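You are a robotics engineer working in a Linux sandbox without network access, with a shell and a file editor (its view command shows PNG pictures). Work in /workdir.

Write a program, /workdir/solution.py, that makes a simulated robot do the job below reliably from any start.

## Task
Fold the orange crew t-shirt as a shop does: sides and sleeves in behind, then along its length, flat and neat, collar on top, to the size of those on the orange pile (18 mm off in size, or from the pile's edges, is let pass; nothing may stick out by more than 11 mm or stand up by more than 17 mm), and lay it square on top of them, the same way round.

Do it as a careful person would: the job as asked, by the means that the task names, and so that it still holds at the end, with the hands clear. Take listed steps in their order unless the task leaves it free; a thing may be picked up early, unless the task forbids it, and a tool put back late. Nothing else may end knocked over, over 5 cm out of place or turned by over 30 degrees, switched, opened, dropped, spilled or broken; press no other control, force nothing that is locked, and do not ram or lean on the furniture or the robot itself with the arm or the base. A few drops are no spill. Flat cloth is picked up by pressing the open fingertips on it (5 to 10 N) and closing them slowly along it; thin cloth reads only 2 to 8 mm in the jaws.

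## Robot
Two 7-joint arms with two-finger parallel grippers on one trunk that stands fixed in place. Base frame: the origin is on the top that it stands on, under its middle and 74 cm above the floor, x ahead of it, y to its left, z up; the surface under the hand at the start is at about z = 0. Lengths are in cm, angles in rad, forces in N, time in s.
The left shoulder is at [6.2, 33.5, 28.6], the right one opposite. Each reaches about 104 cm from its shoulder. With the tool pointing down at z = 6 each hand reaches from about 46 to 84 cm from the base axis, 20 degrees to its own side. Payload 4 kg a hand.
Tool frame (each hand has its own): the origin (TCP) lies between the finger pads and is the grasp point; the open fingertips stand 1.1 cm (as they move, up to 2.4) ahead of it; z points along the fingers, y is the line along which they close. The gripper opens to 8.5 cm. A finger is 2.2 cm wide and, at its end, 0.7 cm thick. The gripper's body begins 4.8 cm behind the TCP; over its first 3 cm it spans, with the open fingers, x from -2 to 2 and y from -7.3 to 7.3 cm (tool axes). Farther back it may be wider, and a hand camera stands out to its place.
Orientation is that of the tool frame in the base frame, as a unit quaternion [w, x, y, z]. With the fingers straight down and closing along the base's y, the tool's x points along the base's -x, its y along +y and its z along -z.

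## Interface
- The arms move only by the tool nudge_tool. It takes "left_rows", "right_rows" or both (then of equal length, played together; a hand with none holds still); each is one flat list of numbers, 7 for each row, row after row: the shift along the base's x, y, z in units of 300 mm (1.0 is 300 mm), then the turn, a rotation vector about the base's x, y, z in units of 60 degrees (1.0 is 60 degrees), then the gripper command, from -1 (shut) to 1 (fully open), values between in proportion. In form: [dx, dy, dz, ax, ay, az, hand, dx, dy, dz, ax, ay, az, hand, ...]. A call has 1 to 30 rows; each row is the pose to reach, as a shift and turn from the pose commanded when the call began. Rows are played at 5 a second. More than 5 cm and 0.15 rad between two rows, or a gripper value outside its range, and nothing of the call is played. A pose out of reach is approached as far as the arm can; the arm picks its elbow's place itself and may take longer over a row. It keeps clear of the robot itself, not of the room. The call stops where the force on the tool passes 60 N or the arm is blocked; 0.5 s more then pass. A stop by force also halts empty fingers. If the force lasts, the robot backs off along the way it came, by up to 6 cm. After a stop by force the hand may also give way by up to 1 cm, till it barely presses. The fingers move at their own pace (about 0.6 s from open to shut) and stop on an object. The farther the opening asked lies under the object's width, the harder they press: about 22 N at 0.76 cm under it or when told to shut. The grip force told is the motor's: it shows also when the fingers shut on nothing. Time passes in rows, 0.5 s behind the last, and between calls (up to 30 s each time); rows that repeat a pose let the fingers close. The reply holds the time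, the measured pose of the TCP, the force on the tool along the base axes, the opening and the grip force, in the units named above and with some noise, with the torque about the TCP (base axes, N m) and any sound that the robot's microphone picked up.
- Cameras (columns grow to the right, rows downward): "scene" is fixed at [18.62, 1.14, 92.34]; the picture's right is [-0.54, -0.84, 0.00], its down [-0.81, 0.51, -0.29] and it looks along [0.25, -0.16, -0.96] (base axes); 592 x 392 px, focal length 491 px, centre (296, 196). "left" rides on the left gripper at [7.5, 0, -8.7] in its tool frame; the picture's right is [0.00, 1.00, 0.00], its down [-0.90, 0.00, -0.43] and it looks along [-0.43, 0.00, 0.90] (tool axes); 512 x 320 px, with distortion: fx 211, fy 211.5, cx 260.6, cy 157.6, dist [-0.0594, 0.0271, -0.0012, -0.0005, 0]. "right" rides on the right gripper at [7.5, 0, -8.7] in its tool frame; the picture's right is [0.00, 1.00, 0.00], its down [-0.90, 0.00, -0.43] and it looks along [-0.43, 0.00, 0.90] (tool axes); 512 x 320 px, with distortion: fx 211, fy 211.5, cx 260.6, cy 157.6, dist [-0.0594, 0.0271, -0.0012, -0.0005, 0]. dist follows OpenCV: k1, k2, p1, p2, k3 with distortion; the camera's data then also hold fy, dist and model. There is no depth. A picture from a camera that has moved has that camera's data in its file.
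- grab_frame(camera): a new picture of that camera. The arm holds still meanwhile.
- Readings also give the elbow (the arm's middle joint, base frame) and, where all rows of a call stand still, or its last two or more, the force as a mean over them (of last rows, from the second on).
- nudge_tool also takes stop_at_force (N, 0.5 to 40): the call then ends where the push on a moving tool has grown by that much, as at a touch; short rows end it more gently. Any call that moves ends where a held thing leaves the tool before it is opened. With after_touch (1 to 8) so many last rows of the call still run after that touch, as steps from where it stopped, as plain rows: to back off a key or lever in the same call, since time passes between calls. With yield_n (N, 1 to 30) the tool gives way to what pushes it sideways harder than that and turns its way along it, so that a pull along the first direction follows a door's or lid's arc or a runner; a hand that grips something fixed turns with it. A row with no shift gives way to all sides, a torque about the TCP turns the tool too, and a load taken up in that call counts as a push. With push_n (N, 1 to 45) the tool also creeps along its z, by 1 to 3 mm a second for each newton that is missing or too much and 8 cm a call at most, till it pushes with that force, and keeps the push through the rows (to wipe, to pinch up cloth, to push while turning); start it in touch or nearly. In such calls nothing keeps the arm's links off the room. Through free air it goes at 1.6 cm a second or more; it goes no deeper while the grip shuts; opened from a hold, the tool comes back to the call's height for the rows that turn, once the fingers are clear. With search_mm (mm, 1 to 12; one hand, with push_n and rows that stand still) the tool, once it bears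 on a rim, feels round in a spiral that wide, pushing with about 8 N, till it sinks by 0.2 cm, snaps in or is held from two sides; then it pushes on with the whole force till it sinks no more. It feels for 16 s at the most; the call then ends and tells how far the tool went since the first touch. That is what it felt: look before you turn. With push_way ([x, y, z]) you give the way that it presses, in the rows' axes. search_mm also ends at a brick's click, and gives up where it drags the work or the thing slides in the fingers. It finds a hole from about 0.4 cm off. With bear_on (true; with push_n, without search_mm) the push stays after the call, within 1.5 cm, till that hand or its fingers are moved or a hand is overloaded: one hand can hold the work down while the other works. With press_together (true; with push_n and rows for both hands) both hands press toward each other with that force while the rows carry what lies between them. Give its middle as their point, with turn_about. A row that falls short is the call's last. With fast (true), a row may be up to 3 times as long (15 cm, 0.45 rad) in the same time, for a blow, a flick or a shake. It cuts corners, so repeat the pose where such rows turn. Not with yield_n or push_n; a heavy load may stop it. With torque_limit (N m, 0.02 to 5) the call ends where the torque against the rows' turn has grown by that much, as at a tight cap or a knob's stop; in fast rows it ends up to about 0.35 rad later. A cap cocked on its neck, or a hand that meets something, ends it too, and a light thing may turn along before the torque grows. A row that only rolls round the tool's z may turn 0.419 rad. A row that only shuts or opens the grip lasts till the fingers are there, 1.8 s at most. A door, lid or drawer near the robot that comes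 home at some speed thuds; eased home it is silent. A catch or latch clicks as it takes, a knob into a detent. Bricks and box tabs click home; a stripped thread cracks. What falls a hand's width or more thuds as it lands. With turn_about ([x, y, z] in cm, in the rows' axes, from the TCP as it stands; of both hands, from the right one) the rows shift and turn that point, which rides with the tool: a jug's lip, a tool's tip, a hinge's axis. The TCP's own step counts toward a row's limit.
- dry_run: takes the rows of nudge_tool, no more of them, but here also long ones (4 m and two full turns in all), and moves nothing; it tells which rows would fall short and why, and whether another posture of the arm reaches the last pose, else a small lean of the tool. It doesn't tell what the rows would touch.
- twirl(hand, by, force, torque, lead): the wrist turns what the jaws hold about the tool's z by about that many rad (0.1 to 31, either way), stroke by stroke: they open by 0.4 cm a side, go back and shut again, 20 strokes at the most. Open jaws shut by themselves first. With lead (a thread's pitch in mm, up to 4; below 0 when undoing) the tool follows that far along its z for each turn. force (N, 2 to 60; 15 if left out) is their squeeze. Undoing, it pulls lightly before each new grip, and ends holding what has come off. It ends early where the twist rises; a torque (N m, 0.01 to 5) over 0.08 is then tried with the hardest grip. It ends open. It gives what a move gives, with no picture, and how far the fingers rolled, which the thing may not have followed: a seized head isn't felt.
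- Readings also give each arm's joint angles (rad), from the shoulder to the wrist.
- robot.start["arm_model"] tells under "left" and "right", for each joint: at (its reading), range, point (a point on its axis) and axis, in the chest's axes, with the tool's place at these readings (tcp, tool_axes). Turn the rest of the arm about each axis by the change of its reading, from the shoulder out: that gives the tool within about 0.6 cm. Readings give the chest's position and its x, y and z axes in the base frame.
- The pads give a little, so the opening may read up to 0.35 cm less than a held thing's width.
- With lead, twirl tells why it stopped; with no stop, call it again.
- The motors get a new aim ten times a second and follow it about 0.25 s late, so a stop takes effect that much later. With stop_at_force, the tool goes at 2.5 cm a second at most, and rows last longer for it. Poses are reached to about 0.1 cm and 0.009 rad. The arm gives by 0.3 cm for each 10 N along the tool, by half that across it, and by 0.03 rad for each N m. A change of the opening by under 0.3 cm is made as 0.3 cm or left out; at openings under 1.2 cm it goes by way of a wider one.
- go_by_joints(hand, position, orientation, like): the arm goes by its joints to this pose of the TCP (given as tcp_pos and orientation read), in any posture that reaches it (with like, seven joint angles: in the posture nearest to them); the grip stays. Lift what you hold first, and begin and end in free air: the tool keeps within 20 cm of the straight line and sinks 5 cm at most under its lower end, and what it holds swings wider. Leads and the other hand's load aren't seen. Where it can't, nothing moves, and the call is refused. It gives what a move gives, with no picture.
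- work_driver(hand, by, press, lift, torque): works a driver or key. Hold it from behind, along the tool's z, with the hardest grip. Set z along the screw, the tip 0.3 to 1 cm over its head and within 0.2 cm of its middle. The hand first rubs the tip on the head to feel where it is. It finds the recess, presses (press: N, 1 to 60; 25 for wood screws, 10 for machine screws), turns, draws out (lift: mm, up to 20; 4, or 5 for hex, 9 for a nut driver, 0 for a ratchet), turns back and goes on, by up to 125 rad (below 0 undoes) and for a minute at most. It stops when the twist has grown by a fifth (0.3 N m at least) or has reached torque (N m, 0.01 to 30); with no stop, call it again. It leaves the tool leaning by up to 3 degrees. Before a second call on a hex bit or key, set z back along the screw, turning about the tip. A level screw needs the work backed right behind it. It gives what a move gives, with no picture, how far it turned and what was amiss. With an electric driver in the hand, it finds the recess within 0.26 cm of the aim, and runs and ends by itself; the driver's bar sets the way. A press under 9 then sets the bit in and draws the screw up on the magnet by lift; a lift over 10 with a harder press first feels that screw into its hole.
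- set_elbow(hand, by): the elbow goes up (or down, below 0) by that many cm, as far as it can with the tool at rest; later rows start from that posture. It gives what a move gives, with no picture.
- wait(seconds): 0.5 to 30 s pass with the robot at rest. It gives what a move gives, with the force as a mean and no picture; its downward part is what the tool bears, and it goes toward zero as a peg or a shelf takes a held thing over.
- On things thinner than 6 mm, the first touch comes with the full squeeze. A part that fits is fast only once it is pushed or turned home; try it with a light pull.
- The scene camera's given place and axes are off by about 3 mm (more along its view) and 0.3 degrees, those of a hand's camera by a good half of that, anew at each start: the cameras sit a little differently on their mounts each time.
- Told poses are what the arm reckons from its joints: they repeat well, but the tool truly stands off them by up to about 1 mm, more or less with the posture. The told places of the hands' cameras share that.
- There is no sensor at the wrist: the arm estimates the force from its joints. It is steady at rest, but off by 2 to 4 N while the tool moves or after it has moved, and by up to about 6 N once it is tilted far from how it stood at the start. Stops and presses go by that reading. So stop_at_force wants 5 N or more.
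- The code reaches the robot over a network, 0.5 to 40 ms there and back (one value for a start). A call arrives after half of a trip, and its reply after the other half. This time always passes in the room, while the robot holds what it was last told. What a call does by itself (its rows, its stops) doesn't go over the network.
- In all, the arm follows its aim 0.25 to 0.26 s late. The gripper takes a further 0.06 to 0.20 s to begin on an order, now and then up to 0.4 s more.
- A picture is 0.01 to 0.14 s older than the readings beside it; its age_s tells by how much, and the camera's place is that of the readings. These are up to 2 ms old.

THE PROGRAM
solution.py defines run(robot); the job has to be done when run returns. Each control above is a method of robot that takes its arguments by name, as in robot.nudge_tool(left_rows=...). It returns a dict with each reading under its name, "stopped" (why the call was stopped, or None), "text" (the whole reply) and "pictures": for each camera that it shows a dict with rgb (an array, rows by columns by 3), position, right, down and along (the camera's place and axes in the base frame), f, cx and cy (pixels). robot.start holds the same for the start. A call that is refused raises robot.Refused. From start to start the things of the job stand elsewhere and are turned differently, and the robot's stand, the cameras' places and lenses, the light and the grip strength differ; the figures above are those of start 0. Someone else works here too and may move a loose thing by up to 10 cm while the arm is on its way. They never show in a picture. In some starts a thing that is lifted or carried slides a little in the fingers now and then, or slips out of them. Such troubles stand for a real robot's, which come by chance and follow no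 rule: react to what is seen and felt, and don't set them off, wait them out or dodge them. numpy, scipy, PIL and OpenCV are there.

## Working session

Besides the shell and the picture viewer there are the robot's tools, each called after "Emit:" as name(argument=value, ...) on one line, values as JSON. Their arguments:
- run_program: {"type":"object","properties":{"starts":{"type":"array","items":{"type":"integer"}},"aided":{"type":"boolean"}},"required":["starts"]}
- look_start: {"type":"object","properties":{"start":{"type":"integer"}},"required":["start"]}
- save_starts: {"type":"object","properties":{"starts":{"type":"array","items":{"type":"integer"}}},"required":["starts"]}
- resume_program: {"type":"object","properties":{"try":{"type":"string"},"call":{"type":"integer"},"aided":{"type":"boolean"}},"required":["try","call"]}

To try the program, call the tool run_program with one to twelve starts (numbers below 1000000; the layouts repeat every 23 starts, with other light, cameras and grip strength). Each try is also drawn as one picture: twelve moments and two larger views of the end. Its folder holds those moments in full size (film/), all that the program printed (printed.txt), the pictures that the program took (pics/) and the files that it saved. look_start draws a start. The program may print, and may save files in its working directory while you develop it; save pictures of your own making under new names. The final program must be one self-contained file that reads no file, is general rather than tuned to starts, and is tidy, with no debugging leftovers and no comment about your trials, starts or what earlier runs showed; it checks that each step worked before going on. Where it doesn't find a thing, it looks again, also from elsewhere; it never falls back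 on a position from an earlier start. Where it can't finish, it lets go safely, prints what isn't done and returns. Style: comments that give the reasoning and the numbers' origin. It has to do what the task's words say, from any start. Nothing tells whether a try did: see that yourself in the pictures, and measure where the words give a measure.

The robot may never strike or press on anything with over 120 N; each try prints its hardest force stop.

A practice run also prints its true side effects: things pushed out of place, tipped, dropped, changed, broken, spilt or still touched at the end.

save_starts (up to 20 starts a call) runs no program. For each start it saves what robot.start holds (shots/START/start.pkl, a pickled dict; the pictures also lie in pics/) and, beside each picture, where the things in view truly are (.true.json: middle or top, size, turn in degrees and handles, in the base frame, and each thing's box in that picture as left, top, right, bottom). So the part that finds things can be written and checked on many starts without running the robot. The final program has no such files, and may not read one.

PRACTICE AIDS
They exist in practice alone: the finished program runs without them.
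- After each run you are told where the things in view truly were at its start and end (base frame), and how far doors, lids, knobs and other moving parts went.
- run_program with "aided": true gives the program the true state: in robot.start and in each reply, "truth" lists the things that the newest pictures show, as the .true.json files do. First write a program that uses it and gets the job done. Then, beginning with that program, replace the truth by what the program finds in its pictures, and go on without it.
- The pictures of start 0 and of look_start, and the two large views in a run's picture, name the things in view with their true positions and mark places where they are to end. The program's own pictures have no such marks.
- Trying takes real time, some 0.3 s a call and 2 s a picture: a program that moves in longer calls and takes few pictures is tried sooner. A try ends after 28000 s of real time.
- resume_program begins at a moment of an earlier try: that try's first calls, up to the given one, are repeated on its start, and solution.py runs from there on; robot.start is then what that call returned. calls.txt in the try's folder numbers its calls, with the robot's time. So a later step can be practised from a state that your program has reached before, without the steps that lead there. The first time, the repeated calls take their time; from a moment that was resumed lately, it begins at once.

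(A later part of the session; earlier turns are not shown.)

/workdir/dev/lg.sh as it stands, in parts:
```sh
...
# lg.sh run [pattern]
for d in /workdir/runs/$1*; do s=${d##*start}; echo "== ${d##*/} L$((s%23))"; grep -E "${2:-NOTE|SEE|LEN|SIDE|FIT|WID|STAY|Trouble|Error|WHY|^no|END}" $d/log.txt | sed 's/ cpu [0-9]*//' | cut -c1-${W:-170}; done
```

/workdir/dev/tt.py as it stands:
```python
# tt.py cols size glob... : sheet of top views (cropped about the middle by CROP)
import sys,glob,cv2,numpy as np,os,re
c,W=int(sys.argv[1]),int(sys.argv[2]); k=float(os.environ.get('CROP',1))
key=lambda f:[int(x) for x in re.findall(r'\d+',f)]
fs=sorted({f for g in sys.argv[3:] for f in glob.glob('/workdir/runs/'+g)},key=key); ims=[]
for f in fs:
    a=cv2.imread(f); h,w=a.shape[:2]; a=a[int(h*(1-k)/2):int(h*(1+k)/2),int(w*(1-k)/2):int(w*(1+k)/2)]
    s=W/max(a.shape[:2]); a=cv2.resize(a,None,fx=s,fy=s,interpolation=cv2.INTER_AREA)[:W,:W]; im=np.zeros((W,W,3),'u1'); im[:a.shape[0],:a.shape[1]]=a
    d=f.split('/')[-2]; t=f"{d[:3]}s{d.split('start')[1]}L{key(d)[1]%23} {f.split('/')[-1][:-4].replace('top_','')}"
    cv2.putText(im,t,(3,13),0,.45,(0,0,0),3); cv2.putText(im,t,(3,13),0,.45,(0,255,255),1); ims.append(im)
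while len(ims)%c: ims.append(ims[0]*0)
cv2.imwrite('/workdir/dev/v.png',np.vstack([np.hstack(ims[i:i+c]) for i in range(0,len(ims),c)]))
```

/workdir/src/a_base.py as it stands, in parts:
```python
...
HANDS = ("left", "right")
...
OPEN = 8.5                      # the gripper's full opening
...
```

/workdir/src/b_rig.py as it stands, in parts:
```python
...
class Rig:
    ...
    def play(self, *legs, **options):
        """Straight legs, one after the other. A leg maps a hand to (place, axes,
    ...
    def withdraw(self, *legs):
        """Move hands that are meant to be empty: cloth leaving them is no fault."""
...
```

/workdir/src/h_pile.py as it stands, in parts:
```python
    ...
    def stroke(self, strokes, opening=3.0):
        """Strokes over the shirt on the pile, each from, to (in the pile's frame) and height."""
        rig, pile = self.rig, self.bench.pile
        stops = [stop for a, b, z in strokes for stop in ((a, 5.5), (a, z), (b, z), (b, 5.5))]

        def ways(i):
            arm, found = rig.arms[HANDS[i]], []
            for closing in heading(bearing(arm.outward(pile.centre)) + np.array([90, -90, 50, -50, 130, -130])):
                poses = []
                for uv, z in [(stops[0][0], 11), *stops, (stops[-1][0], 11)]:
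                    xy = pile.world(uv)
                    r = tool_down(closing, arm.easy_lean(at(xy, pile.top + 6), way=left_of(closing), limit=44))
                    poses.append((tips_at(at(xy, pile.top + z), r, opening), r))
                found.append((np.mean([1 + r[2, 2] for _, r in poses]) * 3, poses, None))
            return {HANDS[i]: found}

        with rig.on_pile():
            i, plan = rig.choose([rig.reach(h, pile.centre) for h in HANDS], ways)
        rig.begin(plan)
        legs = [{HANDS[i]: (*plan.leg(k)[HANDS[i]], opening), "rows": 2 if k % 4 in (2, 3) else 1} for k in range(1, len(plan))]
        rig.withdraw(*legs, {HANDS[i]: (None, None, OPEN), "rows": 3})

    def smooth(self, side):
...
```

```bash
cd /workdir; python3 - <<'X'
import sys; sys.path.insert(0,'dev'); from ed import *
H='src/h_pile.py'
sub(H,'''        rig.withdraw(*legs, {HANDS[i]: (None, None, OPEN), "rows": 3})
''','''        for k in range(0, len(legs) - 1, 4):
            if rig.play(*legs[k:k + 4]):
                rig.withdraw(legs[k + 3])
        rig.withdraw(legs[-1], {HANDS[i]: (None, None, OPEN), "rows": 3})
''')
X
for d in runs/08[0-8]*; do if grep -q "NOTE onpile" $d/log.txt; then echo "== $d"; grep -E "NOTE pile|NOTE packet|NOTE berth|NOTE onpile|^TRUTH" $d/log.txt | awk '/NOTE pile/{p=$0} /NOTE packet/{k=$0} /NOTE berth/{b=$0} /TRUTH/{print p; print k; print b; print} /onpile/{print}' | sed 's/ cpu.*//' | cut -c1-260; fi; done
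```

```text
== runs/080_start531
NOTE pile [68.4, 52.5] -55.4 [23.6, 21.4] 4.2 0.9531132
NOTE packet [45.3, 36.0] -56 [24.2, 22.0] -0.0 0.91 [-0.4, 0.4] 3.0 0.89
NOTE berth [45.4, 36.6] -55 0 4
TRUTH c [ 0.5 -7.4] top 8.1 corners [[4.4, 7.6], [-6.2, 11.2], [-12.4, -16.2], [3.8, -28.1]] own [[-0.1, -26.6], [-8.5, -20.4], [-5.2, -2.7], [-4.6, -13.8], [-9.9, 0.5]] pile moved [-0.1 -0.3]
NOTE onpile [-0.9, 11.9, -0.9, 1.1] [0.5, -0.4, -0.5, 0.9] 2.7 0.75
NOTE pile [68.4, 52.5] -55.4 [23.6, 21.4] 4.2 0.9531132
NOTE packet [45.3, 36.0] -56 [24.2, 22.0] -0.0 0.91 [-0.4, 0.4] 3.0 0.89
NOTE berth [45.4, 36.6] -55 0 4
TRUTH c [ 0.6 -7.4] top 7.5 corners [[4.9, 7.6], [-6.9, 11.2], [-12.4, -16.2], [3.8, -28.1]] own [[-0.1, -26.6], [-8.4, -20.5], [-5.2, -2.6], [-4.3, -14.1], [-10.1, 0.6]] pile moved [-0.1 -0.3]
NOTE onpile [-0.9, 14.3, -0.5, 1.2] [0.4, -0.2, -0.4, 0.7] 3.0 0.74
== runs/080_start539
NOTE pile [69.7, 47.4] -13.16 [24.0, 21.6] 4.2 0.98048735
NOTE packet [63.4, 19.9] -15 [24.4, 22.4] 0.2 0.93 [-2.0, -0.8] 2.7 0.89
NOTE berth [63.3, 20.1] -13 0 3
TRUTH c [-0.2 -7.1] top 7.9 corners [[11.4, -12.0], [2.5, 9.4], [-10.6, 5.8], [0.5, -28.2]] own [[-3.3, -25.5], [-10.5, -15.7], [-5.0, -1.8], [-5.3, -15.4], [-10.3, -0.5]] pile moved [-0.2 -0.2]
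NOTE onpile [-0.1, 14.1, -0.4, 0.4] [-0.1, -0.6, 0.6, 2.3] -4.3 0.88
NOTE pile [69.7, 47.4] -13.16 [24.0, 21.6] 4.2 0.98048735
NOTE packet [63.4, 19.9] -15 [24.4, 22.4] 0.2 0.93 [-2.0, -0.8] 2.7 0.89
NOTE berth [63.3, 20.1] -13 0 3
TRUTH c [-0.3 -7. ] top 7.3 corners [[11.4, -12.0], [2.6, 9.5], [-11.7, 5.7], [0.5, -28.2]] own [[-3.3, -25.5], [-10.4, -15.8], [-5.6, -1.3], [-5.3, -15.5], [-11.1, -0.2]] pile moved [-0.2 -0.2]
NOTE onpile [0.2, 14.7, -0.8, 0.6] [0.1, 0.0, 1.0, 2.3] -7.2 0.87
== runs/081_start531
NOTE pile [68.4, 52.5] -55.35 [23.7, 21.4] 4.1 0.97843003
NOTE packet [45.3, 35.9] -56 [24.3, 22.1] -0.0 0.92 [-0.4, 0.5] 3.1 0.89
NOTE berth [45.4, 36.6] -55 0 4
TRUTH c [0.2 0.3] top 8.1 corners [[10.9, 10.1], [-8.3, 11.9], [-10.0, -10.9], [9.8, -10.1]] own [[-11.2, -5.9], [-9.4, 4.7], [-4.9, -2.3], [-3.5, 3.2], [-11.2, 1.5]] pile moved [-0.1 -0.3]
NOTE onpile [0.6, 0.2, -0.6, 1.4] [0.8, -1.1, -0.5, 1.6] -0.5 0.92
NOTE pile [68.4, 52.5] -55.35 [23.7, 21.4] 4.1 0.97843003
NOTE packet [45.3, 35.9] -56 [24.3, 22.1] -0.0 0.92 [-0.4, 0.5] 3.1 0.89
NOTE berth [45.4, 36.6] -55 0 4
TRUTH c [0.1 0.9] top 7.5 corners [[11.6, 10.2], [-9.7, 12.4], [-10.4, -10.1], [9.6, -9.8]] own [[-11.6, -5.1], [-9.4, 4.9], [-5.0, -1.8], [-3.7, 3.7], [-11.6, 2.4]] pile moved [-0.1 -0.3]
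NOTE onpile [0.9, -0.1, -0.4, 2.2] [1.0, -2.2, -0.3, 3.1] -3.2 0.92
== runs/082_start539
NOTE pile [69.7, 47.4] -13.25 [24.0, 21.6] 4.1 0.98331094
NOTE packet [63.4, 20.0] -15 [24.4, 22.4] 0.1 0.93 [-2.0, -0.8] 2.8 0.89
NOTE berth [63.3, 20.2] -13 0 3
TRUTH c [-0.7 -0.7] top 8.3 corners [[9.3, -11.3], [9.0, 9.1], [-8.7, 12.1], [-11.9, -11.2]] own [[-12.2, -7.4], [-7.4, 6.2], [-4.4, -1.1], [-5.5, 0.1], [-11.6, 1.1]] pile moved [-0.1 -0.3]
NOTE onpile [0.6, 1.4, -1.1, 1.3] [1.2, -0.9, -1.2, 1.6] -0.6 0.92
NOTE pile [69.7, 47.4] -13.25 [24.0, 21.6] 4.1 0.98331094
NOTE packet [63.4, 20.0] -15 [24.4, 22.4] 0.1 0.93 [-2.0, -0.8] 2.8 0.89
NOTE berth [63.3, 20.2] -13 0 3
TRUTH c [-0.8 -0.1] top 7.6 corners [[9.3, -10.7], [9.7, 9.4], [-9.1, 12.8], [-12.2, -11.0]] own [[-12.5, -7.0], [-7.6, 6.5], [-4.5, -0.4], [-5.6, 0.5], [-12.3, 1.7]] pile moved [-0.1 -0.3]
NOTE onpile [0.9, 1.1, -1.1, 1.9] [1.6, -1.4, -1.0, 3.1] -4.7 0.93
== runs/083_start539
NOTE pile [69.7, 47.4] -13.11 [24.0, 21.6] 4.1 0.98173296
NOTE packet [63.4, 20.0] -15 [24.4, 22.4] 0.1 0.93 [-2.0, -0.9] 2.8 0.89
NOTE berth [63.1, 20.1] -18 6 2
TRUTH c [-0.  -1.2] top 8.1 corners [[10.5, -11.1], [9.2, 8.8], [-8.2, 11.4], [-11.5, -11.5]] own [[-11.5, -8.2], [-7.2, 6.2], [-3.7, -1.6], [-5.0, -0.6], [-11.0, 0.3]] pile moved [-0.2 -0.1]
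NOTE onpile [0.2, 1.4, -1.2, 1.2] [0.8, -0.8, -0.7, 1.6] -0.7 0.92
NOTE pile [69.7, 47.4] -13.11 [24.0, 21.6] 4.1 0.98173296
NOTE packet [63.4, 20.0] -15 [24.4, 22.4] 0.1 0.93 [-2.0, -0.9] 2.8 0.89
NOTE berth [63.1, 20.1] -18 6 2
TRUTH c [ 0.1 -1. ] top 7.4 corners [[11.3, -10.7], [9.5, 9.7], [-8.5, 11.7], [-11.4, -11.4]] own [[-11.5, -8.1], [-7.3, 6.1], [-3.6, -1.3], [-5.0, -0.5], [-11.3, 0.4]] pile moved [-0.2 -0.1]
NOTE onpile [0.2, 1.0, -0.8, 1.3] [0.4, -0.8, 0.1, 2.4] -4.2 0.93
== runs/084_start539
NOTE pile [69.7, 47.4] -13.26 [24.0, 21.6] 4.1 0.9819727
NOTE packet [63.4, 20.0] -15 [24.4, 22.4] 0.2 0.93 [-2.0, -0.9] 2.8 0.89
NOTE berth [63.3, 20.1] -13 2 2
TRUTH c [-0.  -0.8] top 8.3 corners [[9.6, -11.4], [9.5, 9.2], [-5.5, 11.4], [-11.8, -10.9]] own [[-11.9, -7.5], [-6.0, 3.0], [-4.1, -1.1], [-4.9, 0.2], [-9.3, 0.9]] pile moved [-0.1 -0.3]
NOTE onpile [0.3, 1.5, -1.1, 1.8] [1.1, -0.9, -0.9, 2.0] -2.3 0.92
NOTE pile [69.7, 47.4] -13.26 [24.0, 21.6] 4.1 0.9819727
NOTE packet [63.4, 20.0] -15 [24.4, 22.4] 0.2 0.93 [-2.0, -0.9] 2.8 0.89
NOTE berth [63.3, 20.1] -13 2 2
TRUTH c [ 0.1 -0.6] top 7.6 corners [[10.3, -11.2], [10.4, 9.3], [-6.0, 11.4], [-11.8, -10.7]] own [[-11.9, -7.4], [-6.0, 3.0], [-3.9, -0.8], [-5.0, 0.1], [-9.2, 1.0]] pile moved [-0.1 -0.3]
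NOTE onpile [-0.0, 1.5, -0.8, 1.7] [0.5, -0.9, 0.3, 2.7] -5.1 0.93
== runs/085_start531
NOTE pile [68.4, 52.5] -55.36 [23.6, 21.4] 4.1 0.9779731
NOTE packet [45.3, 35.9] -56 [24.3, 22.0] 0.1 0.91 [-0.4, 0.4] 3.1 0.89
NOTE berth [45.4, 36.6] -55 2 2
TRUTH c [ 1.4 -0.9] top 8.3 corners [[11.4, 10.0], [-9.3, 5.9], [-8.9, -12.8], [11.6, -10.7]] own [[-9.7, -9.2], [-6.6, 0.9], [-3.6, -3.8], [-2.9, 1.7], [-9.8, -0.0]] pile moved [-0.2 -0. ]
NOTE onpile [-0.9, 1.6, 0.3, 1.1] [-0.4, -0.4, 0.3, 0.9] 3.2 0.92
NOTE pile [68.4, 52.5] -55.36 [23.6, 21.4] 4.1 0.9779731
NOTE packet [45.3, 35.9] -56 [24.3, 22.0] 0.1 0.91 [-0.4, 0.4] 3.1 0.89
NOTE berth [45.4, 36.6] -55 2 2
TRUTH c [ 1.7 -0.8] top 7.8 corners [[12.0, 9.9], [-9.9, 6.5], [-8.9, -12.6], [12.0, -10.5]] own [[-9.6, -9.1], [-6.4, 0.8], [-3.3, -3.8], [-2.6, 1.4], [-9.9, 0.5]] pile moved [-0.2 -0. ]
NOTE onpile [-0.9, 1.5, 0.8, 0.8] [-1.1, -1.3, 1.2, 1.8] 1.5 0.92
== runs/086_start539
NOTE pile [69.7, 47.4] -13.12 [24.0, 21.6] 4.1 0.98216355
NOTE packet [63.4, 20.0] -15 [24.4, 22.4] 0.1 0.93 [-2.0, -0.8] 2.8 0.89
NOTE berth [63.1, 20.2] -18 6 2
TRUTH c [-0.6 -0.8] top 8.7 corners [[9.4, -11.6], [9.0, 8.7], [-8.9, 11.4], [-11.7, -11.2]] own [[-12.3, -6.4], [-8.6, 7.0], [-4.1, -1.2], [-5.1, 0.8], [-11.8, 1.0]] pile moved [-0.2 -0.1]
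NOTE onpile [1.1, 2.1, -1.1, 1.3] [1.4, 0.1, -0.8, 1.5] -4.6 0.93
NOTE pile [69.7, 47.4] -13.12 [24.0, 21.6] 4.1 0.98216355
NOTE packet [63.4, 20.0] -15 [24.4, 22.4] 0.1 0.93 [-2.0, -0.8] 2.8 0.89
NOTE berth [63.1, 20.2] -18 6 2
TRUTH c [-0.6 -0.5] top 7.4 corners [[9.9, -11.0], [9.2, 8.9], [-9.1, 11.9], [-11.9, -11.1]] own [[-12.4, -6.3], [-8.9, 7.2], [-4.2, -1.1], [-5.1, 0.7], [-12.0, 1.0]] pile moved [-0.2 -0.1]
NOTE onpile [1.0, 1.3, -1.0, 1.6] [0.9, -0.5, 0.2, 2.8] -7.7 0.93
== runs/087_start531
NOTE pile [68.4, 52.5] -55.4 [23.7, 21.4] 4.1 0.9782089
NOTE packet [45.3, 35.9] -56 [24.3, 22.0] 0.1 0.91 [-0.4, 0.4] 3.1 0.89
NOTE berth [45.4, 36.6] -55 2 2
TRUTH c [1.2 0.8] top 8.2 corners [[11.3, 11.5], [-8.1, 11.8], [-9.0, -10.9], [11.3, -9.1]] own [[-9.8, -6.5], [-9.5, 4.7], [-3.7, -2.2], [-2.5, 3.3], [-10.4, 1.1]] pile moved [-0.1 -0.3]
NOTE onpile [-0.5, 0.2, 0.2, 1.3] [-0.4, -0.9, 0.4, 1.5] 4.1 0.91
NOTE pile [68.4, 52.5] -55.4 [23.7, 21.4] 4.1 0.9782089
NOTE packet [45.3, 35.9] -56 [24.3, 22.0] 0.1 0.91 [-0.4, 0.4] 3.1 0.89
NOTE berth [45.4, 36.6] -55 2 2
TRUTH c [1.5 1.2] top 7.5 corners [[12.3, 11.6], [-8.7, 11.8], [-9.0, -10.7], [11.8, -8.6]] own [[-9.7, -6.3], [-9.5, 5.4], [-3.4, -2.2], [-2.5, 3.4], [-10.1, 1.2]] pile moved [-0.1 -0.3]
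NOTE onpile [-0.5, -0.0, 0.8, 1.5] [-1.1, -2.0, 1.0, 2.5] 2.8 0.92
== runs/088_start556
NOTE pile [46.9, 35.1] -27.8 [23.8, 21.5] 4.0 0.9874785
NOTE packet [33.8, 10.2] -25 [24.2, 20.8] 0.0 0.9 [0.5, 0.0] 0.3 0.9
NOTE berth [33.9, 10.4] -28 2 4
TRUTH c [ 0.8 -3.3] top 8.1 corners [[9.8, -13.2], [8.8, 6.3], [-8.3, 8.7], [-10.2, -11.3]] own [[-10.1, -5.8], [-5.9, 6.8], [-4.6, 0.2], [-1.5, -1.4], [-11.8, -1.5]] pile moved [-0.2  1.4]
NOTE onpile [-0.4, 1.3, -1.0, 0.6] [0.1, 2.0] [0.4, -0.4] -1.0 0.89
== runs/088_start557
NOTE pile [74.8, 50.4] -34.57 [23.7, 21.4] 4.0 0.96862113
NOTE packet [58.9, 27.3] -36 [23.6, 20.8] -0.1 0.92 [-1.2, 1.3] -0.7 0.9
NOTE berth [58.9, 27.3] -35 2 2
TRUTH c [1.2 0.6] top 7.7 corners [[11.6, -8.6], [10.9, 10.5], [-9.1, 10.8], [-8.5, -10.2]] own [[-10.5, -5.7], [-8.6, 3.8], [-3.0, -0.8], [-3.3, 2.8], [-9.9, 2.0]] pile moved [-0.2 -0.2]
NOTE onpile [-0.9, -0.2, -0.5, 0.2] [0.6, 0.8] [0.9, 0.9] -1.1 0.93
== runs/088_start563
NOTE pile [53.4, 46.0] -29.11 [23.7, 21.4] 4.2 0.9753864
NOTE packet [39.9, 21.3] -27 [23.2, 21.9] 0.4 0.93 [-2.4, 1.5] 0.1 0.9
NOTE berth [39.8, 21.5] -29 2 2
TRUTH c [ 1.  -0.4] top 8.3 corners [[11.6, -9.9], [8.7, 9.2], [-9.0, 10.4], [-6.8, -12.2]] own [[-9.4, -9.1], [-4.8, 3.9], [-4.5, -4.8], [-3.6, 1.0], [-9.8, 2.5]] pile moved [-0.4  0.1]
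NOTE onpile [-1.4, 1.3, -0.2, 0.5] [1.2, 1.3] [1.2, 1.0] -0.5 0.93
== runs/088_start564
NOTE pile [72.1, 53.7] -58.18 [23.9, 21.6] 4.0 0.9736044
NOTE packet [48.0, 39.0] -59 [24.0, 22.4] -0.1 0.92 [-1.2, 1.4] 0.0 0.86
NOTE berth [48.3, 39.0] -58 2 3
TRUTH c [0.9 1.2] top 7.3 corners [[11.7, 11.2], [-8.9, 12.8], [-11.1, -10.2], [11.4, -7.9]] own [[-11.3, -6.5], [-9.2, 4.1], [-3.5, -2.3], [-4.9, 3.4], [-9.9, 3.1]] pile moved [-0.1 -0.1]
NOTE onpile [-0.8, -0.1, 0.1, 2.0] [0.8, 2.0] [0.9, 1.8] -3.0 0.92
== runs/088_start568
NOTE pile [67.8, 54.0] -38.22 [23.7, 21.4] 4.0 0.9456746
NOTE packet [50.6, 31.8] -40 [23.4, 22.0] -0.1 0.92 [-1.9, 0.5] 0.0 0.89
NOTE berth [50.4, 32.0] -38 2 2
TRUTH c [ 0.1 -0.5] top 8.4 corners [[9.7, -11.5], [9.8, 9.3], [-8.6, 11.6], [-11.1, -9.1]] own [[-6.9, -11.6], [-7.0, 8.4], [-4.1, -3.2], [-5.1, 1.5], [-10.5, 1.7]] pile moved [-0.  -0.1]
NOTE onpile [-0.1, 1.6, -1.4, 0.9] [1.1, 1.6] [0.5, 1.0] -6.5 0.92
== runs/088_start574
NOTE pile [67.8, 50.8] -31.35 [23.7, 21.3] 4.2 0.9620398
NOTE packet [53.6, 26.6] -29 [24.0, 20.7] 0.1 0.93 [-0.9, -0.1] -0.2 0.92
NOTE berth [53.2, 26.9] -31 2 3
TRUTH c [ 0.7 -0.6] top 7.4 corners [[11.3, -10.3], [10.5, 8.5], [-9.2, 10.5], [-9.8, -10.5]] own [[-11.1, -3.4], [-8.3, 4.4], [-4.3, -1.5], [-4.0, 2.0], [-11.1, 0.8]] pile moved [-0.3 -0.1]
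NOTE onpile [-0.3, 0.4, -0.4, -0.4] [0.3, 0.9] [0.6, 0.1] -2.2 0.93
```

```bash
cd /workdir; python3 dev/tt.py 4 400 '088*/top_*onpile.png' '080*/top_*onpile.png'
```

```text
(no output)
```

View /workdir/dev/v.png

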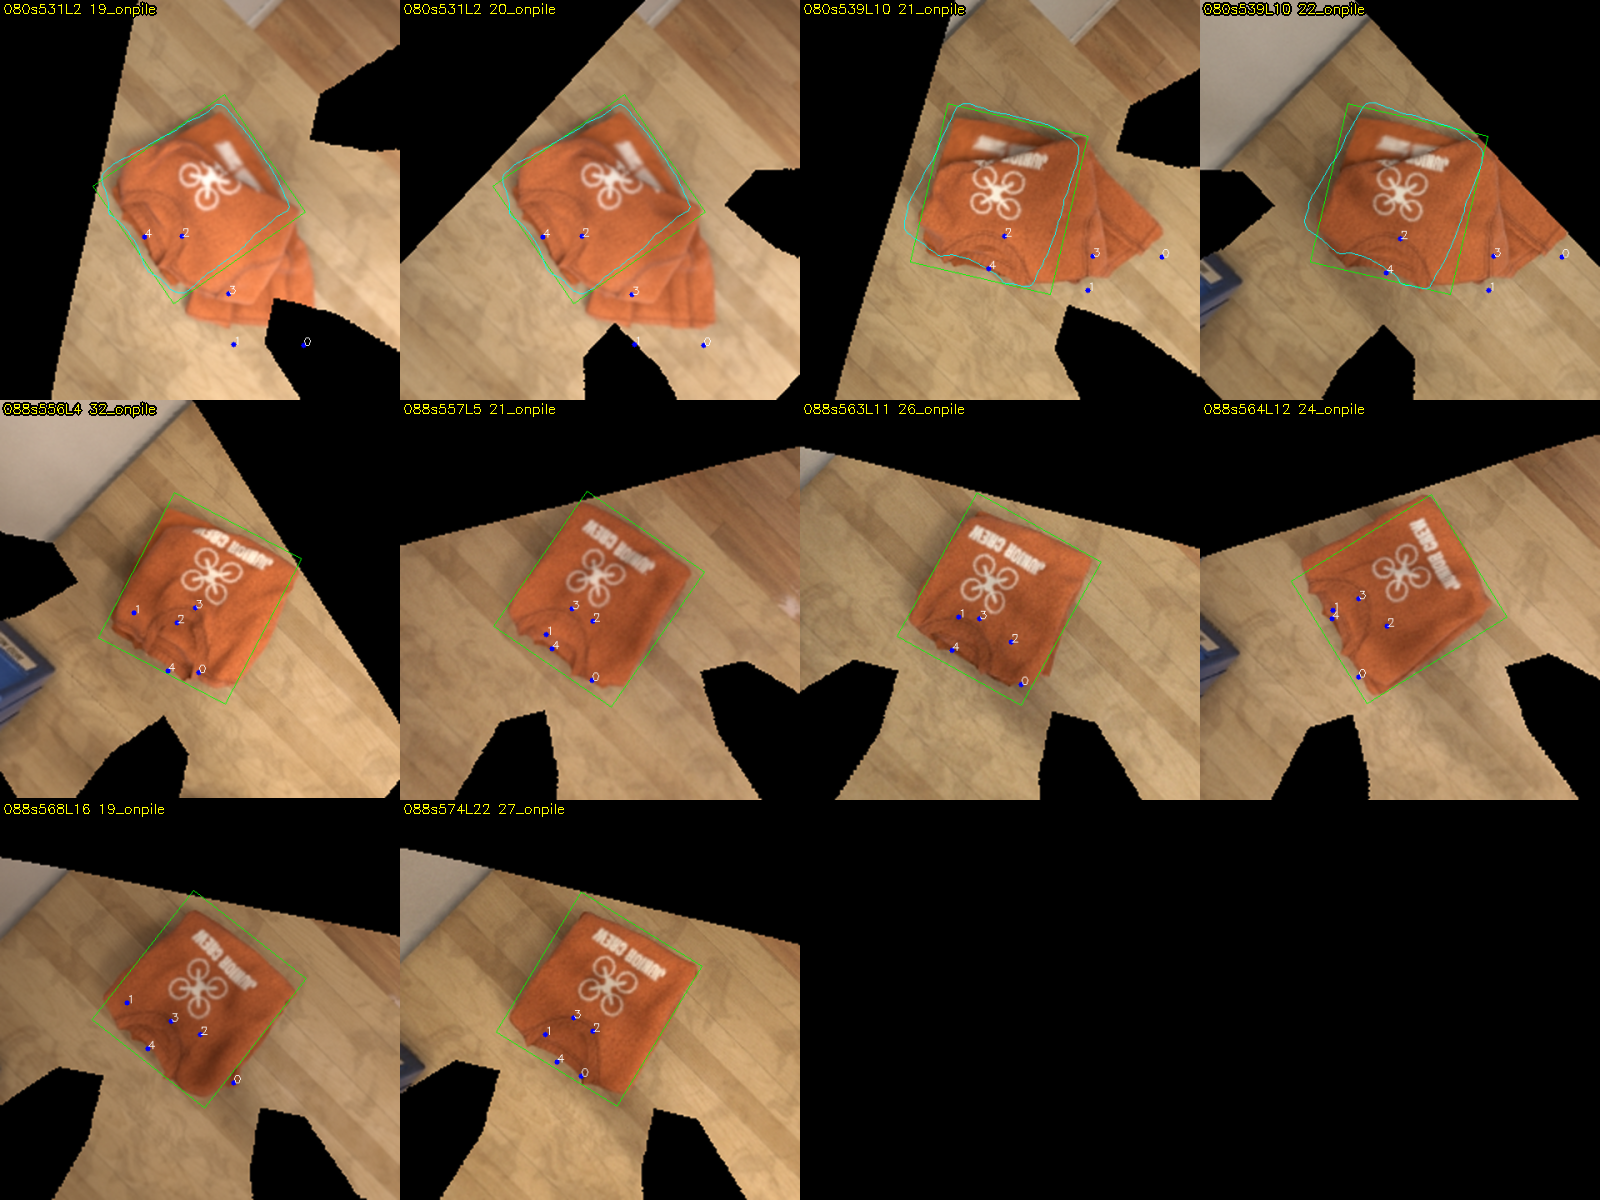

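```bash
cd /workdir; python3 dev/tt.py 8 240 '088_start567/top_*.png' '088_start573/top_*.png' '088_start560/top_*.png'; for s in 567 573 560; do echo == $s; grep -E "^SEE|NOTE (ready|lay|Trouble|length)" runs/088_start$s/log.txt | sed 's/ cpu.*//; s/NOTE //; s/ unseen.*//' | cut -c1-75 | tr '\n' '|' | sed 's/|SEE/\nSEE/g'; echo; done
```

```text
== 567
SEE heap area 298 print 2|length 24.13|lay ('left',) [28.0, -16.0] -10 -100 64 0.08 0.05 0.02
SEE lane area 613 print 0|length 49.18|lay ('left',) [28.0, -16.0] -10 -100 64 0.07 0.04 0.02
SEE lane area 805 print 0|length 55.51|lay ('left', 'right') [26.0, 12.0] 90 180 40 3.26 2.23 0.86
SEE diag area 1090 print 57|ready 0.12 51.27 38.7 [9.7, -9.2]|ready 0.7 1.48 41.9 [4.1, 19.3]|lay ('left', 'right') [44.0, 0.0] 40 -50 13 1.4 1.17 1.05|length 54.61
SEE side area 1076 print 58|ready 1.79 1.35 46.5 [-0.2, 10.6]|ready 0.73 0.48 40.4 [4.7, 16.8]|length 46.42|lay ('left',) [28.0, -16.0] -10 -100 64 0.06 0.04 0.02
SEE lane area 609 print 5|length 54.62|lay ('left', 'right') [26.0, 12.0] 90 180 40 2.01 1.81 0.86
SEE diag area 1206 print 58|ready 0.69 33.24 52.8 [4.2, -10.9]|ready 0.72 2.28 36.3 [7.4, 17.1]|lay ('left', 'right') [44.0, 0.0] 40 -50 13 1.57 1.21 1.05|length 54.82
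SEE side area 1193 print 56|ready 1.25 0.08 41.9 [1.5, 14.9]|ready 0.85 0.25 44.5 [-0.4, 13.2]|lay ('left', 'right') [28.0, 8.0] 60 150 13 4.28 1.98 1.02|length 49.84
SEE side area 1214 print 58|ready 1.11 0.16 44.9 [-0.1, 14.3]|ready 0.89 1.5 45.1 [-0.0, 18.0]|length 52.16|lay ('left',) [28.0, -16.0] -10 -100 64 0.06 0.04 0.02
SEE lane area 706 print 3|length 53.99|lay ('left', 'right') [26.0, 12.0] 90 180 40 3.63 2.35 0.86
SEE diag area 1162 print 0|lay ('left', 'right') [28.0, 6.0] 60 150 13 2.09 1.26 1.02|length 55.78
SEE side area 1091 print 59|ready 0.87 0.37 42.3 [2.7, 15.0]|ready 1.23 1.3 44.7 [-1.5, 12.6]|length 49.03|lay ('left',) [28.0, -16.0] -10 -100 64 0.06 0.04 0.02
SEE lane area 542 print 13|length 53.61|lay ('left', 'right') [26.0, 12.0] 90 180 40 3.29 2.24 0.86
SEE diag area 1121 print 0|lay ('left', 'right') [28.0, 6.0] 60 150 13 2.23 1.32 1.02|length 55.13
SEE side area 1043 print 59|ready 0.76 1.87 39.1 [7.0, 15.5]|ready 1.02 4.28 41.3 [3.2, 9.0]|length 49.36|lay ('left',) [28.0, -16.0] -10 -100 64 0.06 0.04 0.02
SEE lane area 577 print 1|length 54.14|lay ('left', 'right') [26.0, 12.0] 90 180 40 1.98 1.8 0.86|
== 573
SEE heap area 287 print 0|length 23.88|lay ('left',) [32.0, -14.0] 10 -80 64 0.64 0.56 0.54
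SEE lane area 523 print 2|length 41.83|lay ('right',) [22.0, 44.0] 180 90 64 1.86 1.11 0.65
SEE lane area 592 print 0|length 53.88|lay ('right', 'left') [50.0, 2.0] -130 -40 29 3.52 3.36 3.16
SEE diag area 746 print 0|length 53.87|lay ('left',) [24.0, -22.0] 0 -90 64 0.41 0.38 0.37
SEE lane area 622 print 0|length 53.69|lay ('left', 'right') [22.0, 6.0] 90 180 40 3.98 3.45 1.77
SEE diag area 1015 print 0|lay ('left', 'right') [24.0, 26.0] 70 160 18 3.8 3.55 3.09|length 55.71
SEE side area 579 print 0|lay ('left', 'right') [52.0, 10.0] 50 -40 18 3.05 2.96 2.89|length 49.94
SEE side area 612 print 0|lay ('left', 'right') [48.0, 4.0] 40 -50 13 4.33 3.5 3.03|lay ('left', 'right') [34.0, 14.0] 170 80 13 4.78 3.95 2.86|length 37.14
SEE side area 518 print 0|lay ('left', 'right') [24.0, 4.0] 100 -170 13 3.86 3.54 2.34|length 49.0
SEE side area 748 print 8|length 46.9|lay ('left',) [30.0, -6.0] 10 -80 64 0.61 0.42 0.42
SEE lane area 521 print 0|length 49.79|lay ('right',) [22.0, 44.0] 180 90 64 0.92 0.79 0.65|Trouble the pose was not reached
SEE unknown area 524 print 0|length 47.38|lay ('left',) [24.0, -22.0] 0 -90 64 0.47 0.39 0.37
SEE lane area 554 print 0|length 50.88|lay ('right',) [22.0, 44.0] 180 90 64 2.0 1.16 0.65
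SEE lane area 793 print 0|length 52.87|lay ('right', 'left') [50.0, 2.0] -130 -40 29 3.54 3.35 3.16
SEE diag area 696 print 0|lay ('right', 'left') [52.0, 10.0] -130 -40 18 4.25 3.37 2.88|length 54.17|Trouble the cloth is no longer where it was seen
SEE unknown area 695 print 0|length 54.01|lay ('left',) [24.0, -22.0] 0 -90 64 0.4 0.38 0.37|
== 560
SEE heap area 297 print 1|length 23.67|lay ('left',) [26.0, -26.0] 0 -90 64 0.32 0.21 0.16
SEE lane area 673 print 0|length 47.18|lay ('right',) [34.0, 32.0] 170 80 64 0.24 0.21 0.18
SEE lane area 649 print 0|length 54.55|lay ('right', 'left') [16.0, 42.0] -70 -160 24 4.21 3.62 3.26
SEE diag area 968 print 0|lay ('right', 'left') [18.0, 28.0] -70 -160 13 5.78 5.12 3.48|lay ('right', 'left') [18.0, 28.0] -70 -160 13 5.92 5.12 3.48|length 56.75
SEE side area 858 print 23|lay ('right', 'left') [34.0, 0.0] -90 0 10 4.12 3.99 3.81|length 42.84
SEE side area 863 print 15|lay ('left', 'right') [34.0, 0.0] 90 0 10 12.64 11.98 4.34|length 51.21
SEE side area 809 print 38|lay ('right', 'left') [34.0, 0.0] -90 0 10 4.11 4.01 3.81|lay ('right', 'left') [18.0, 28.0] -70 -160 13 5.37 5.07 3.48|lay ('right', 'left') [18.0, 28.0] -70 -160 13 6.56 5.38 3.48|length 45.07
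SEE side area 814 print 28|length 45.27|lay ('left',) [26.0, -26.0] 0 -90 64 0.2 0.17 0.16
SEE lane area 619 print 0|length 47.57|lay ('right',) [34.0, 32.0] 170 80 64 0.24 0.21 0.18
SEE lane area 728 print 0|length 48.36|lay ('left',) [26.0, -26.0] 0 -90 64 0.2 0.17 0.16
SEE lane area 577 print 0|length 48.26|lay ('right',) [34.0, 32.0] 170 80 64 0.24 0.21 0.18
SEE lane area 630 print 0|length 46.62|lay ('left',) [26.0, -26.0] 0 -90 64 0.19 0.17 0.16
SEE lane area 614 print 0|length 50.05|lay ('left', 'right') [16.0, 42.0] 110 -160 24 3.87 3.48 3.24
SEE diag area 904 print 0|length 51.73|lay ('right',) [34.0, 32.0] 170 80 64 0.24 0.21 0.18
SEE lane area 530 print 0|length 48.77|lay ('left',) [26.0, -26.0] 0 -90 64 0.21 0.17 0.16
SEE lane area 627 print 3|length 55.14|lay ('left', 'right') [16.0, 42.0] 110 -160 24 3.82 3.47 3.24|
```

View /workdir/dev/v.png

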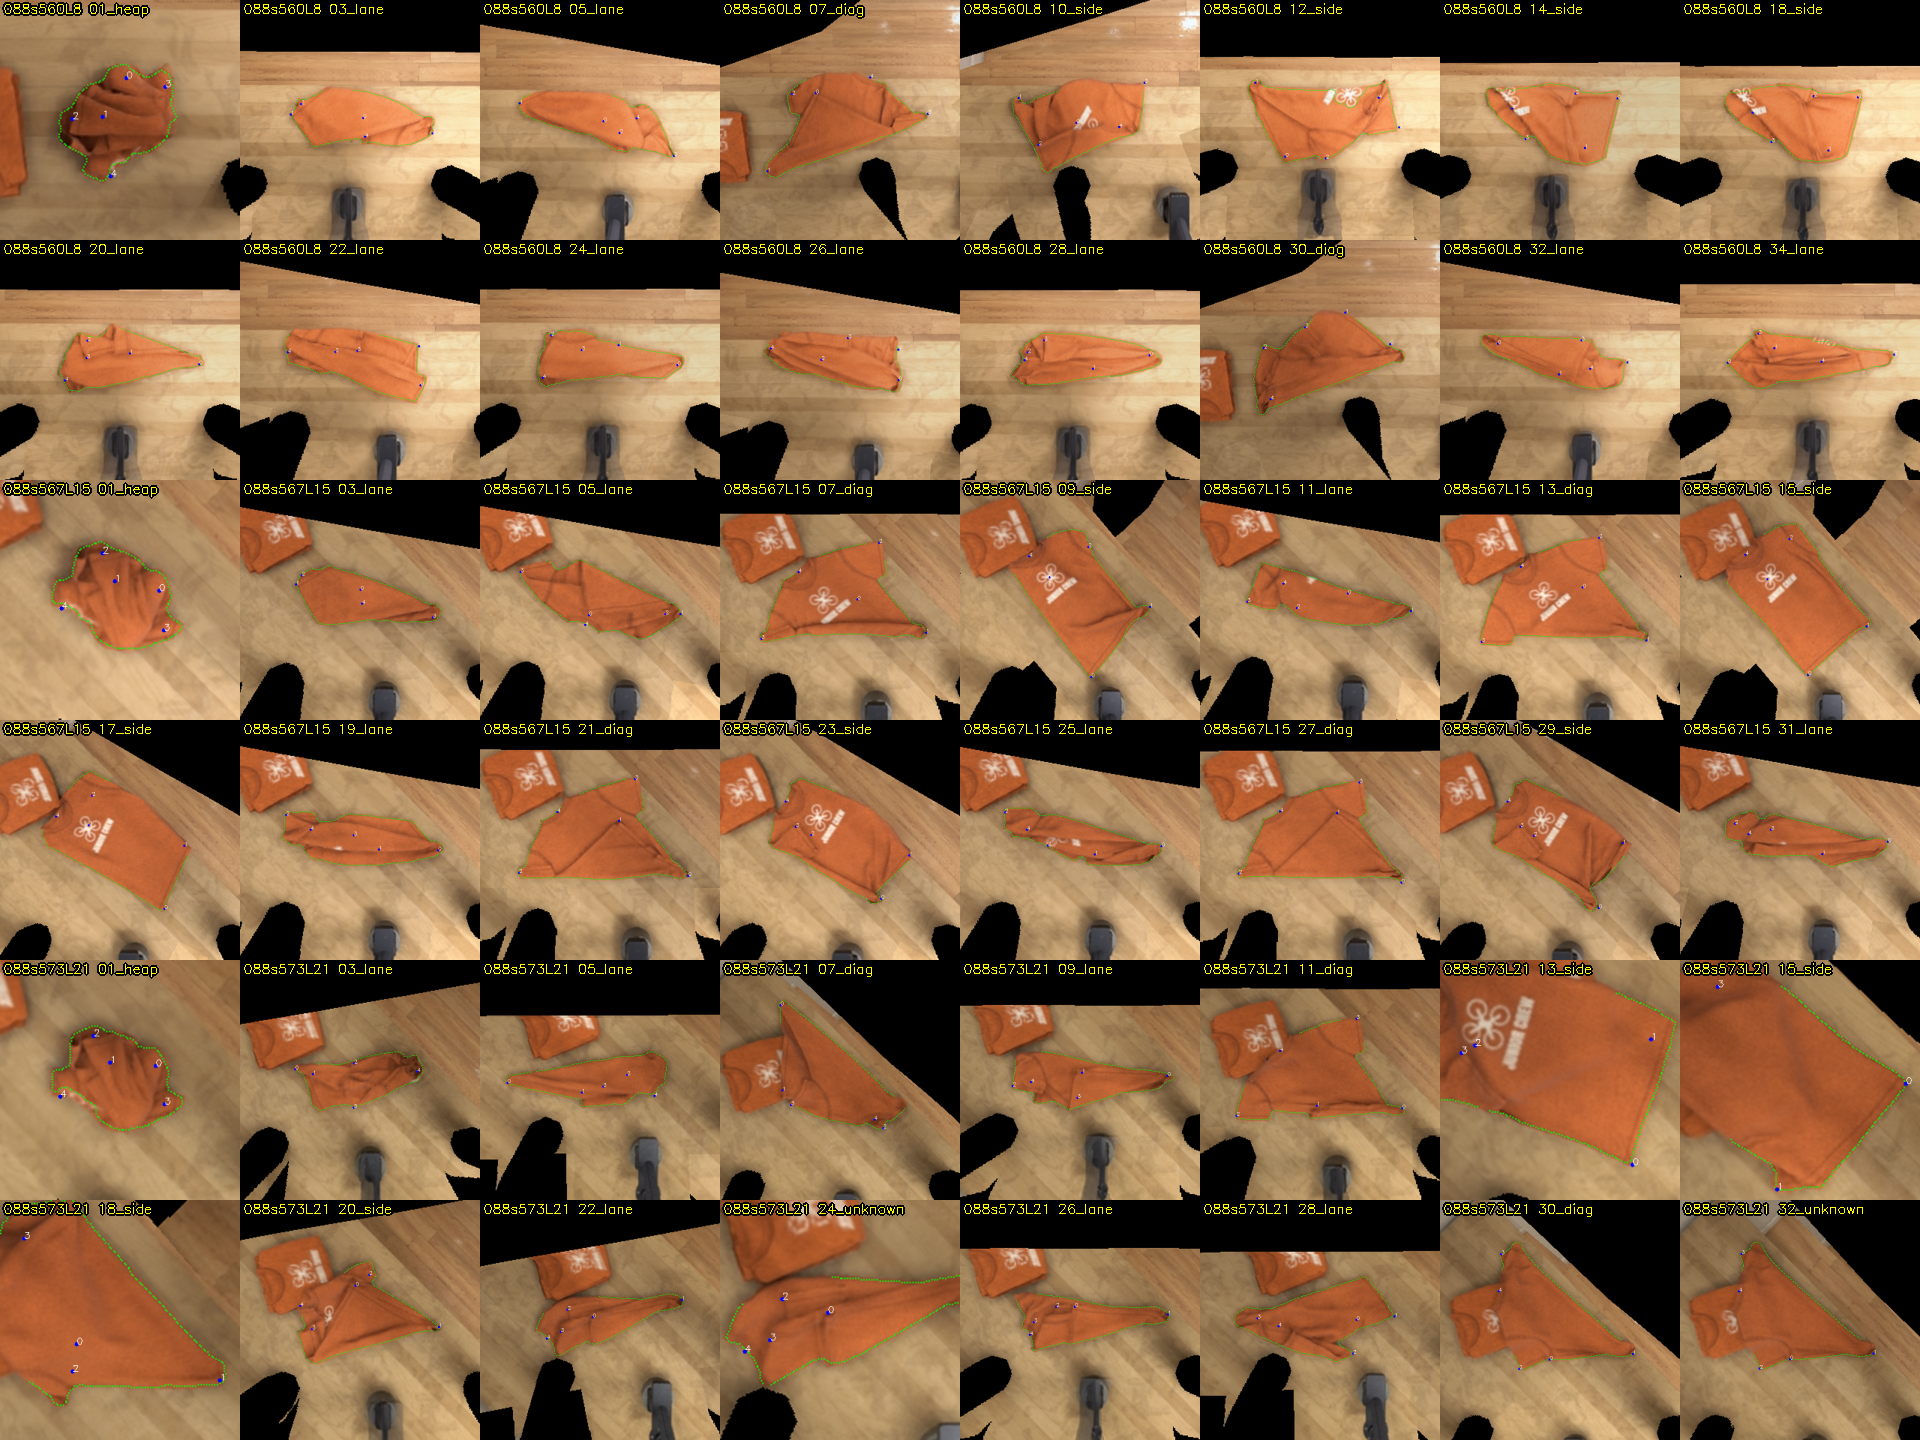

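```bash
cd /workdir; python3 dev/tt.py 6 320 '088_start570/top_*strip*.png' '088_start570/top_*tucked*.png' '088_start552/top_*strip*.png' '088_start552/top_*_packet*.png' '088_start556/top_*strip*.png' '088_start556/top_*tucked*.png' '088_start557/top_*strip*.png' '088_start574/top_*strip*.png'; for d in runs/080* runs/088*; do echo -n "${d#runs/} L$(( ${d##*start} % 23 )): "; grep -E "^SEE|NOTE (length|Trouble|onpile)|RESULT" $d/log.txt | awk '/^SEE/{n=$2; if(n!="packet")printf "%s ",n} /length/{if(n=="lane")printf "(%d) ",$3} /Trouble/{printf "T! "} /onpile/{printf "ONPILE "} /RESULT/{printf "=%s",$2}'; echo; done
```

```text
080_start529 L0: heap lane (45) lane (53) diag lane (54) lane (53) diag lane (55) diag lane (56) diag =not
080_start530 L1: heap lane (46) lane (50) diag side side side lane (55) diag side strip =not
080_start531 L2: heap lane (48) lane (53) diag side strip tucked ONPILE ONPILE lane (38) lane (47) lane (49) diag =not
080_start532 L3: heap lane (48) lane (49) lane (51) diag lane (48) lane (51) diag lane (50) lane (49) lane (50) =not
080_start535 L6: heap lane (47) lane (54) diag lane (53) lane (52) diag side lane (51) lane (50) diag =not
080_start538 L9: heap lane (41) lane (51) diag lane (54) lane (52) diag side side side lane (51) =not
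080_start539 L10: heap lane (47) lane (54) diag side strip tucked ONPILE ONPILE lane (40) lane (52) diag lane (52) =not
080_start542 L13: heap lane (47) lane (53) T! unknown side strip lane (49) lane (52) diag lane (50) lane (52) =not
080_start543 L14: heap lane (48) lane (50) diag side side side lane (50) lane (51) diag lane (51) =not
080_start546 L17: heap lane (46) lane (53) diag side strip lane (50) lane (52) diag lane (51) lane (50) =not
080_start548 L19: heap lane (47) lane (51) diag side strip tucked badpacket lane (34) lane (52) diag side =not
080_start549 L20: heap lane (48) lane (53) diag side strip lane (53) lane (53) diag side side =not
088_start552 L0: heap lane (46) lane (53) diag side strip tucked badpacket lane (33) lane (52) lane (50) lane (52) diag side strip tucked badpacket lane (30) =not
088_start556 L4: heap lane (48) lane (50) lane (54) diag side side lane (56) diag side strip strip tucked T! ONPILE lane (20) lane (38) lane (51) =not
088_start557 L5: heap lane (48) lane (54) diag side strip tucked ONPILE =done
088_start559 L7: heap lane (48) lane (52) lane (51) T! unknown lane (51) diag side side strip tucked badpacket lane (32) lane (50) lane (46) lane (46) lane (45) =not
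088_start560 L8: heap lane (47) lane (54) diag side side side side lane (47) lane (48) lane (48) lane (46) lane (50) diag lane (48) lane (55) =not
088_start563 L11: heap lane (48) lane (52) lane (50) lane (52) diag side strip strip tucked ONPILE =done
088_start564 L12: heap lane (47) lane (54) T! unknown side strip reopen strip tucked ONPILE lane (40) lane (51) lane (46) lane (51) diag side strip =not
088_start567 L15: heap lane (49) lane (55) diag side lane (54) diag side side lane (53) diag side lane (53) diag side lane (54) =not
088_start568 L16: heap lane (48) lane (53) diag side strip tucked ONPILE =done
088_start570 L18: heap lane (47) lane (51) lane (49) lane (54) diag side side side strip tucked lane (33) lane (52) lane (53) diag side =not
088_start573 L21: heap lane (41) lane (53) diag lane (53) diag side side side side lane (49) T! unknown lane (50) lane (52) diag T! unknown =not
088_start574 L22: heap lane (48) lane (52) lane (53) diag side strip reopen strip strip tucked ONPILE =done
```

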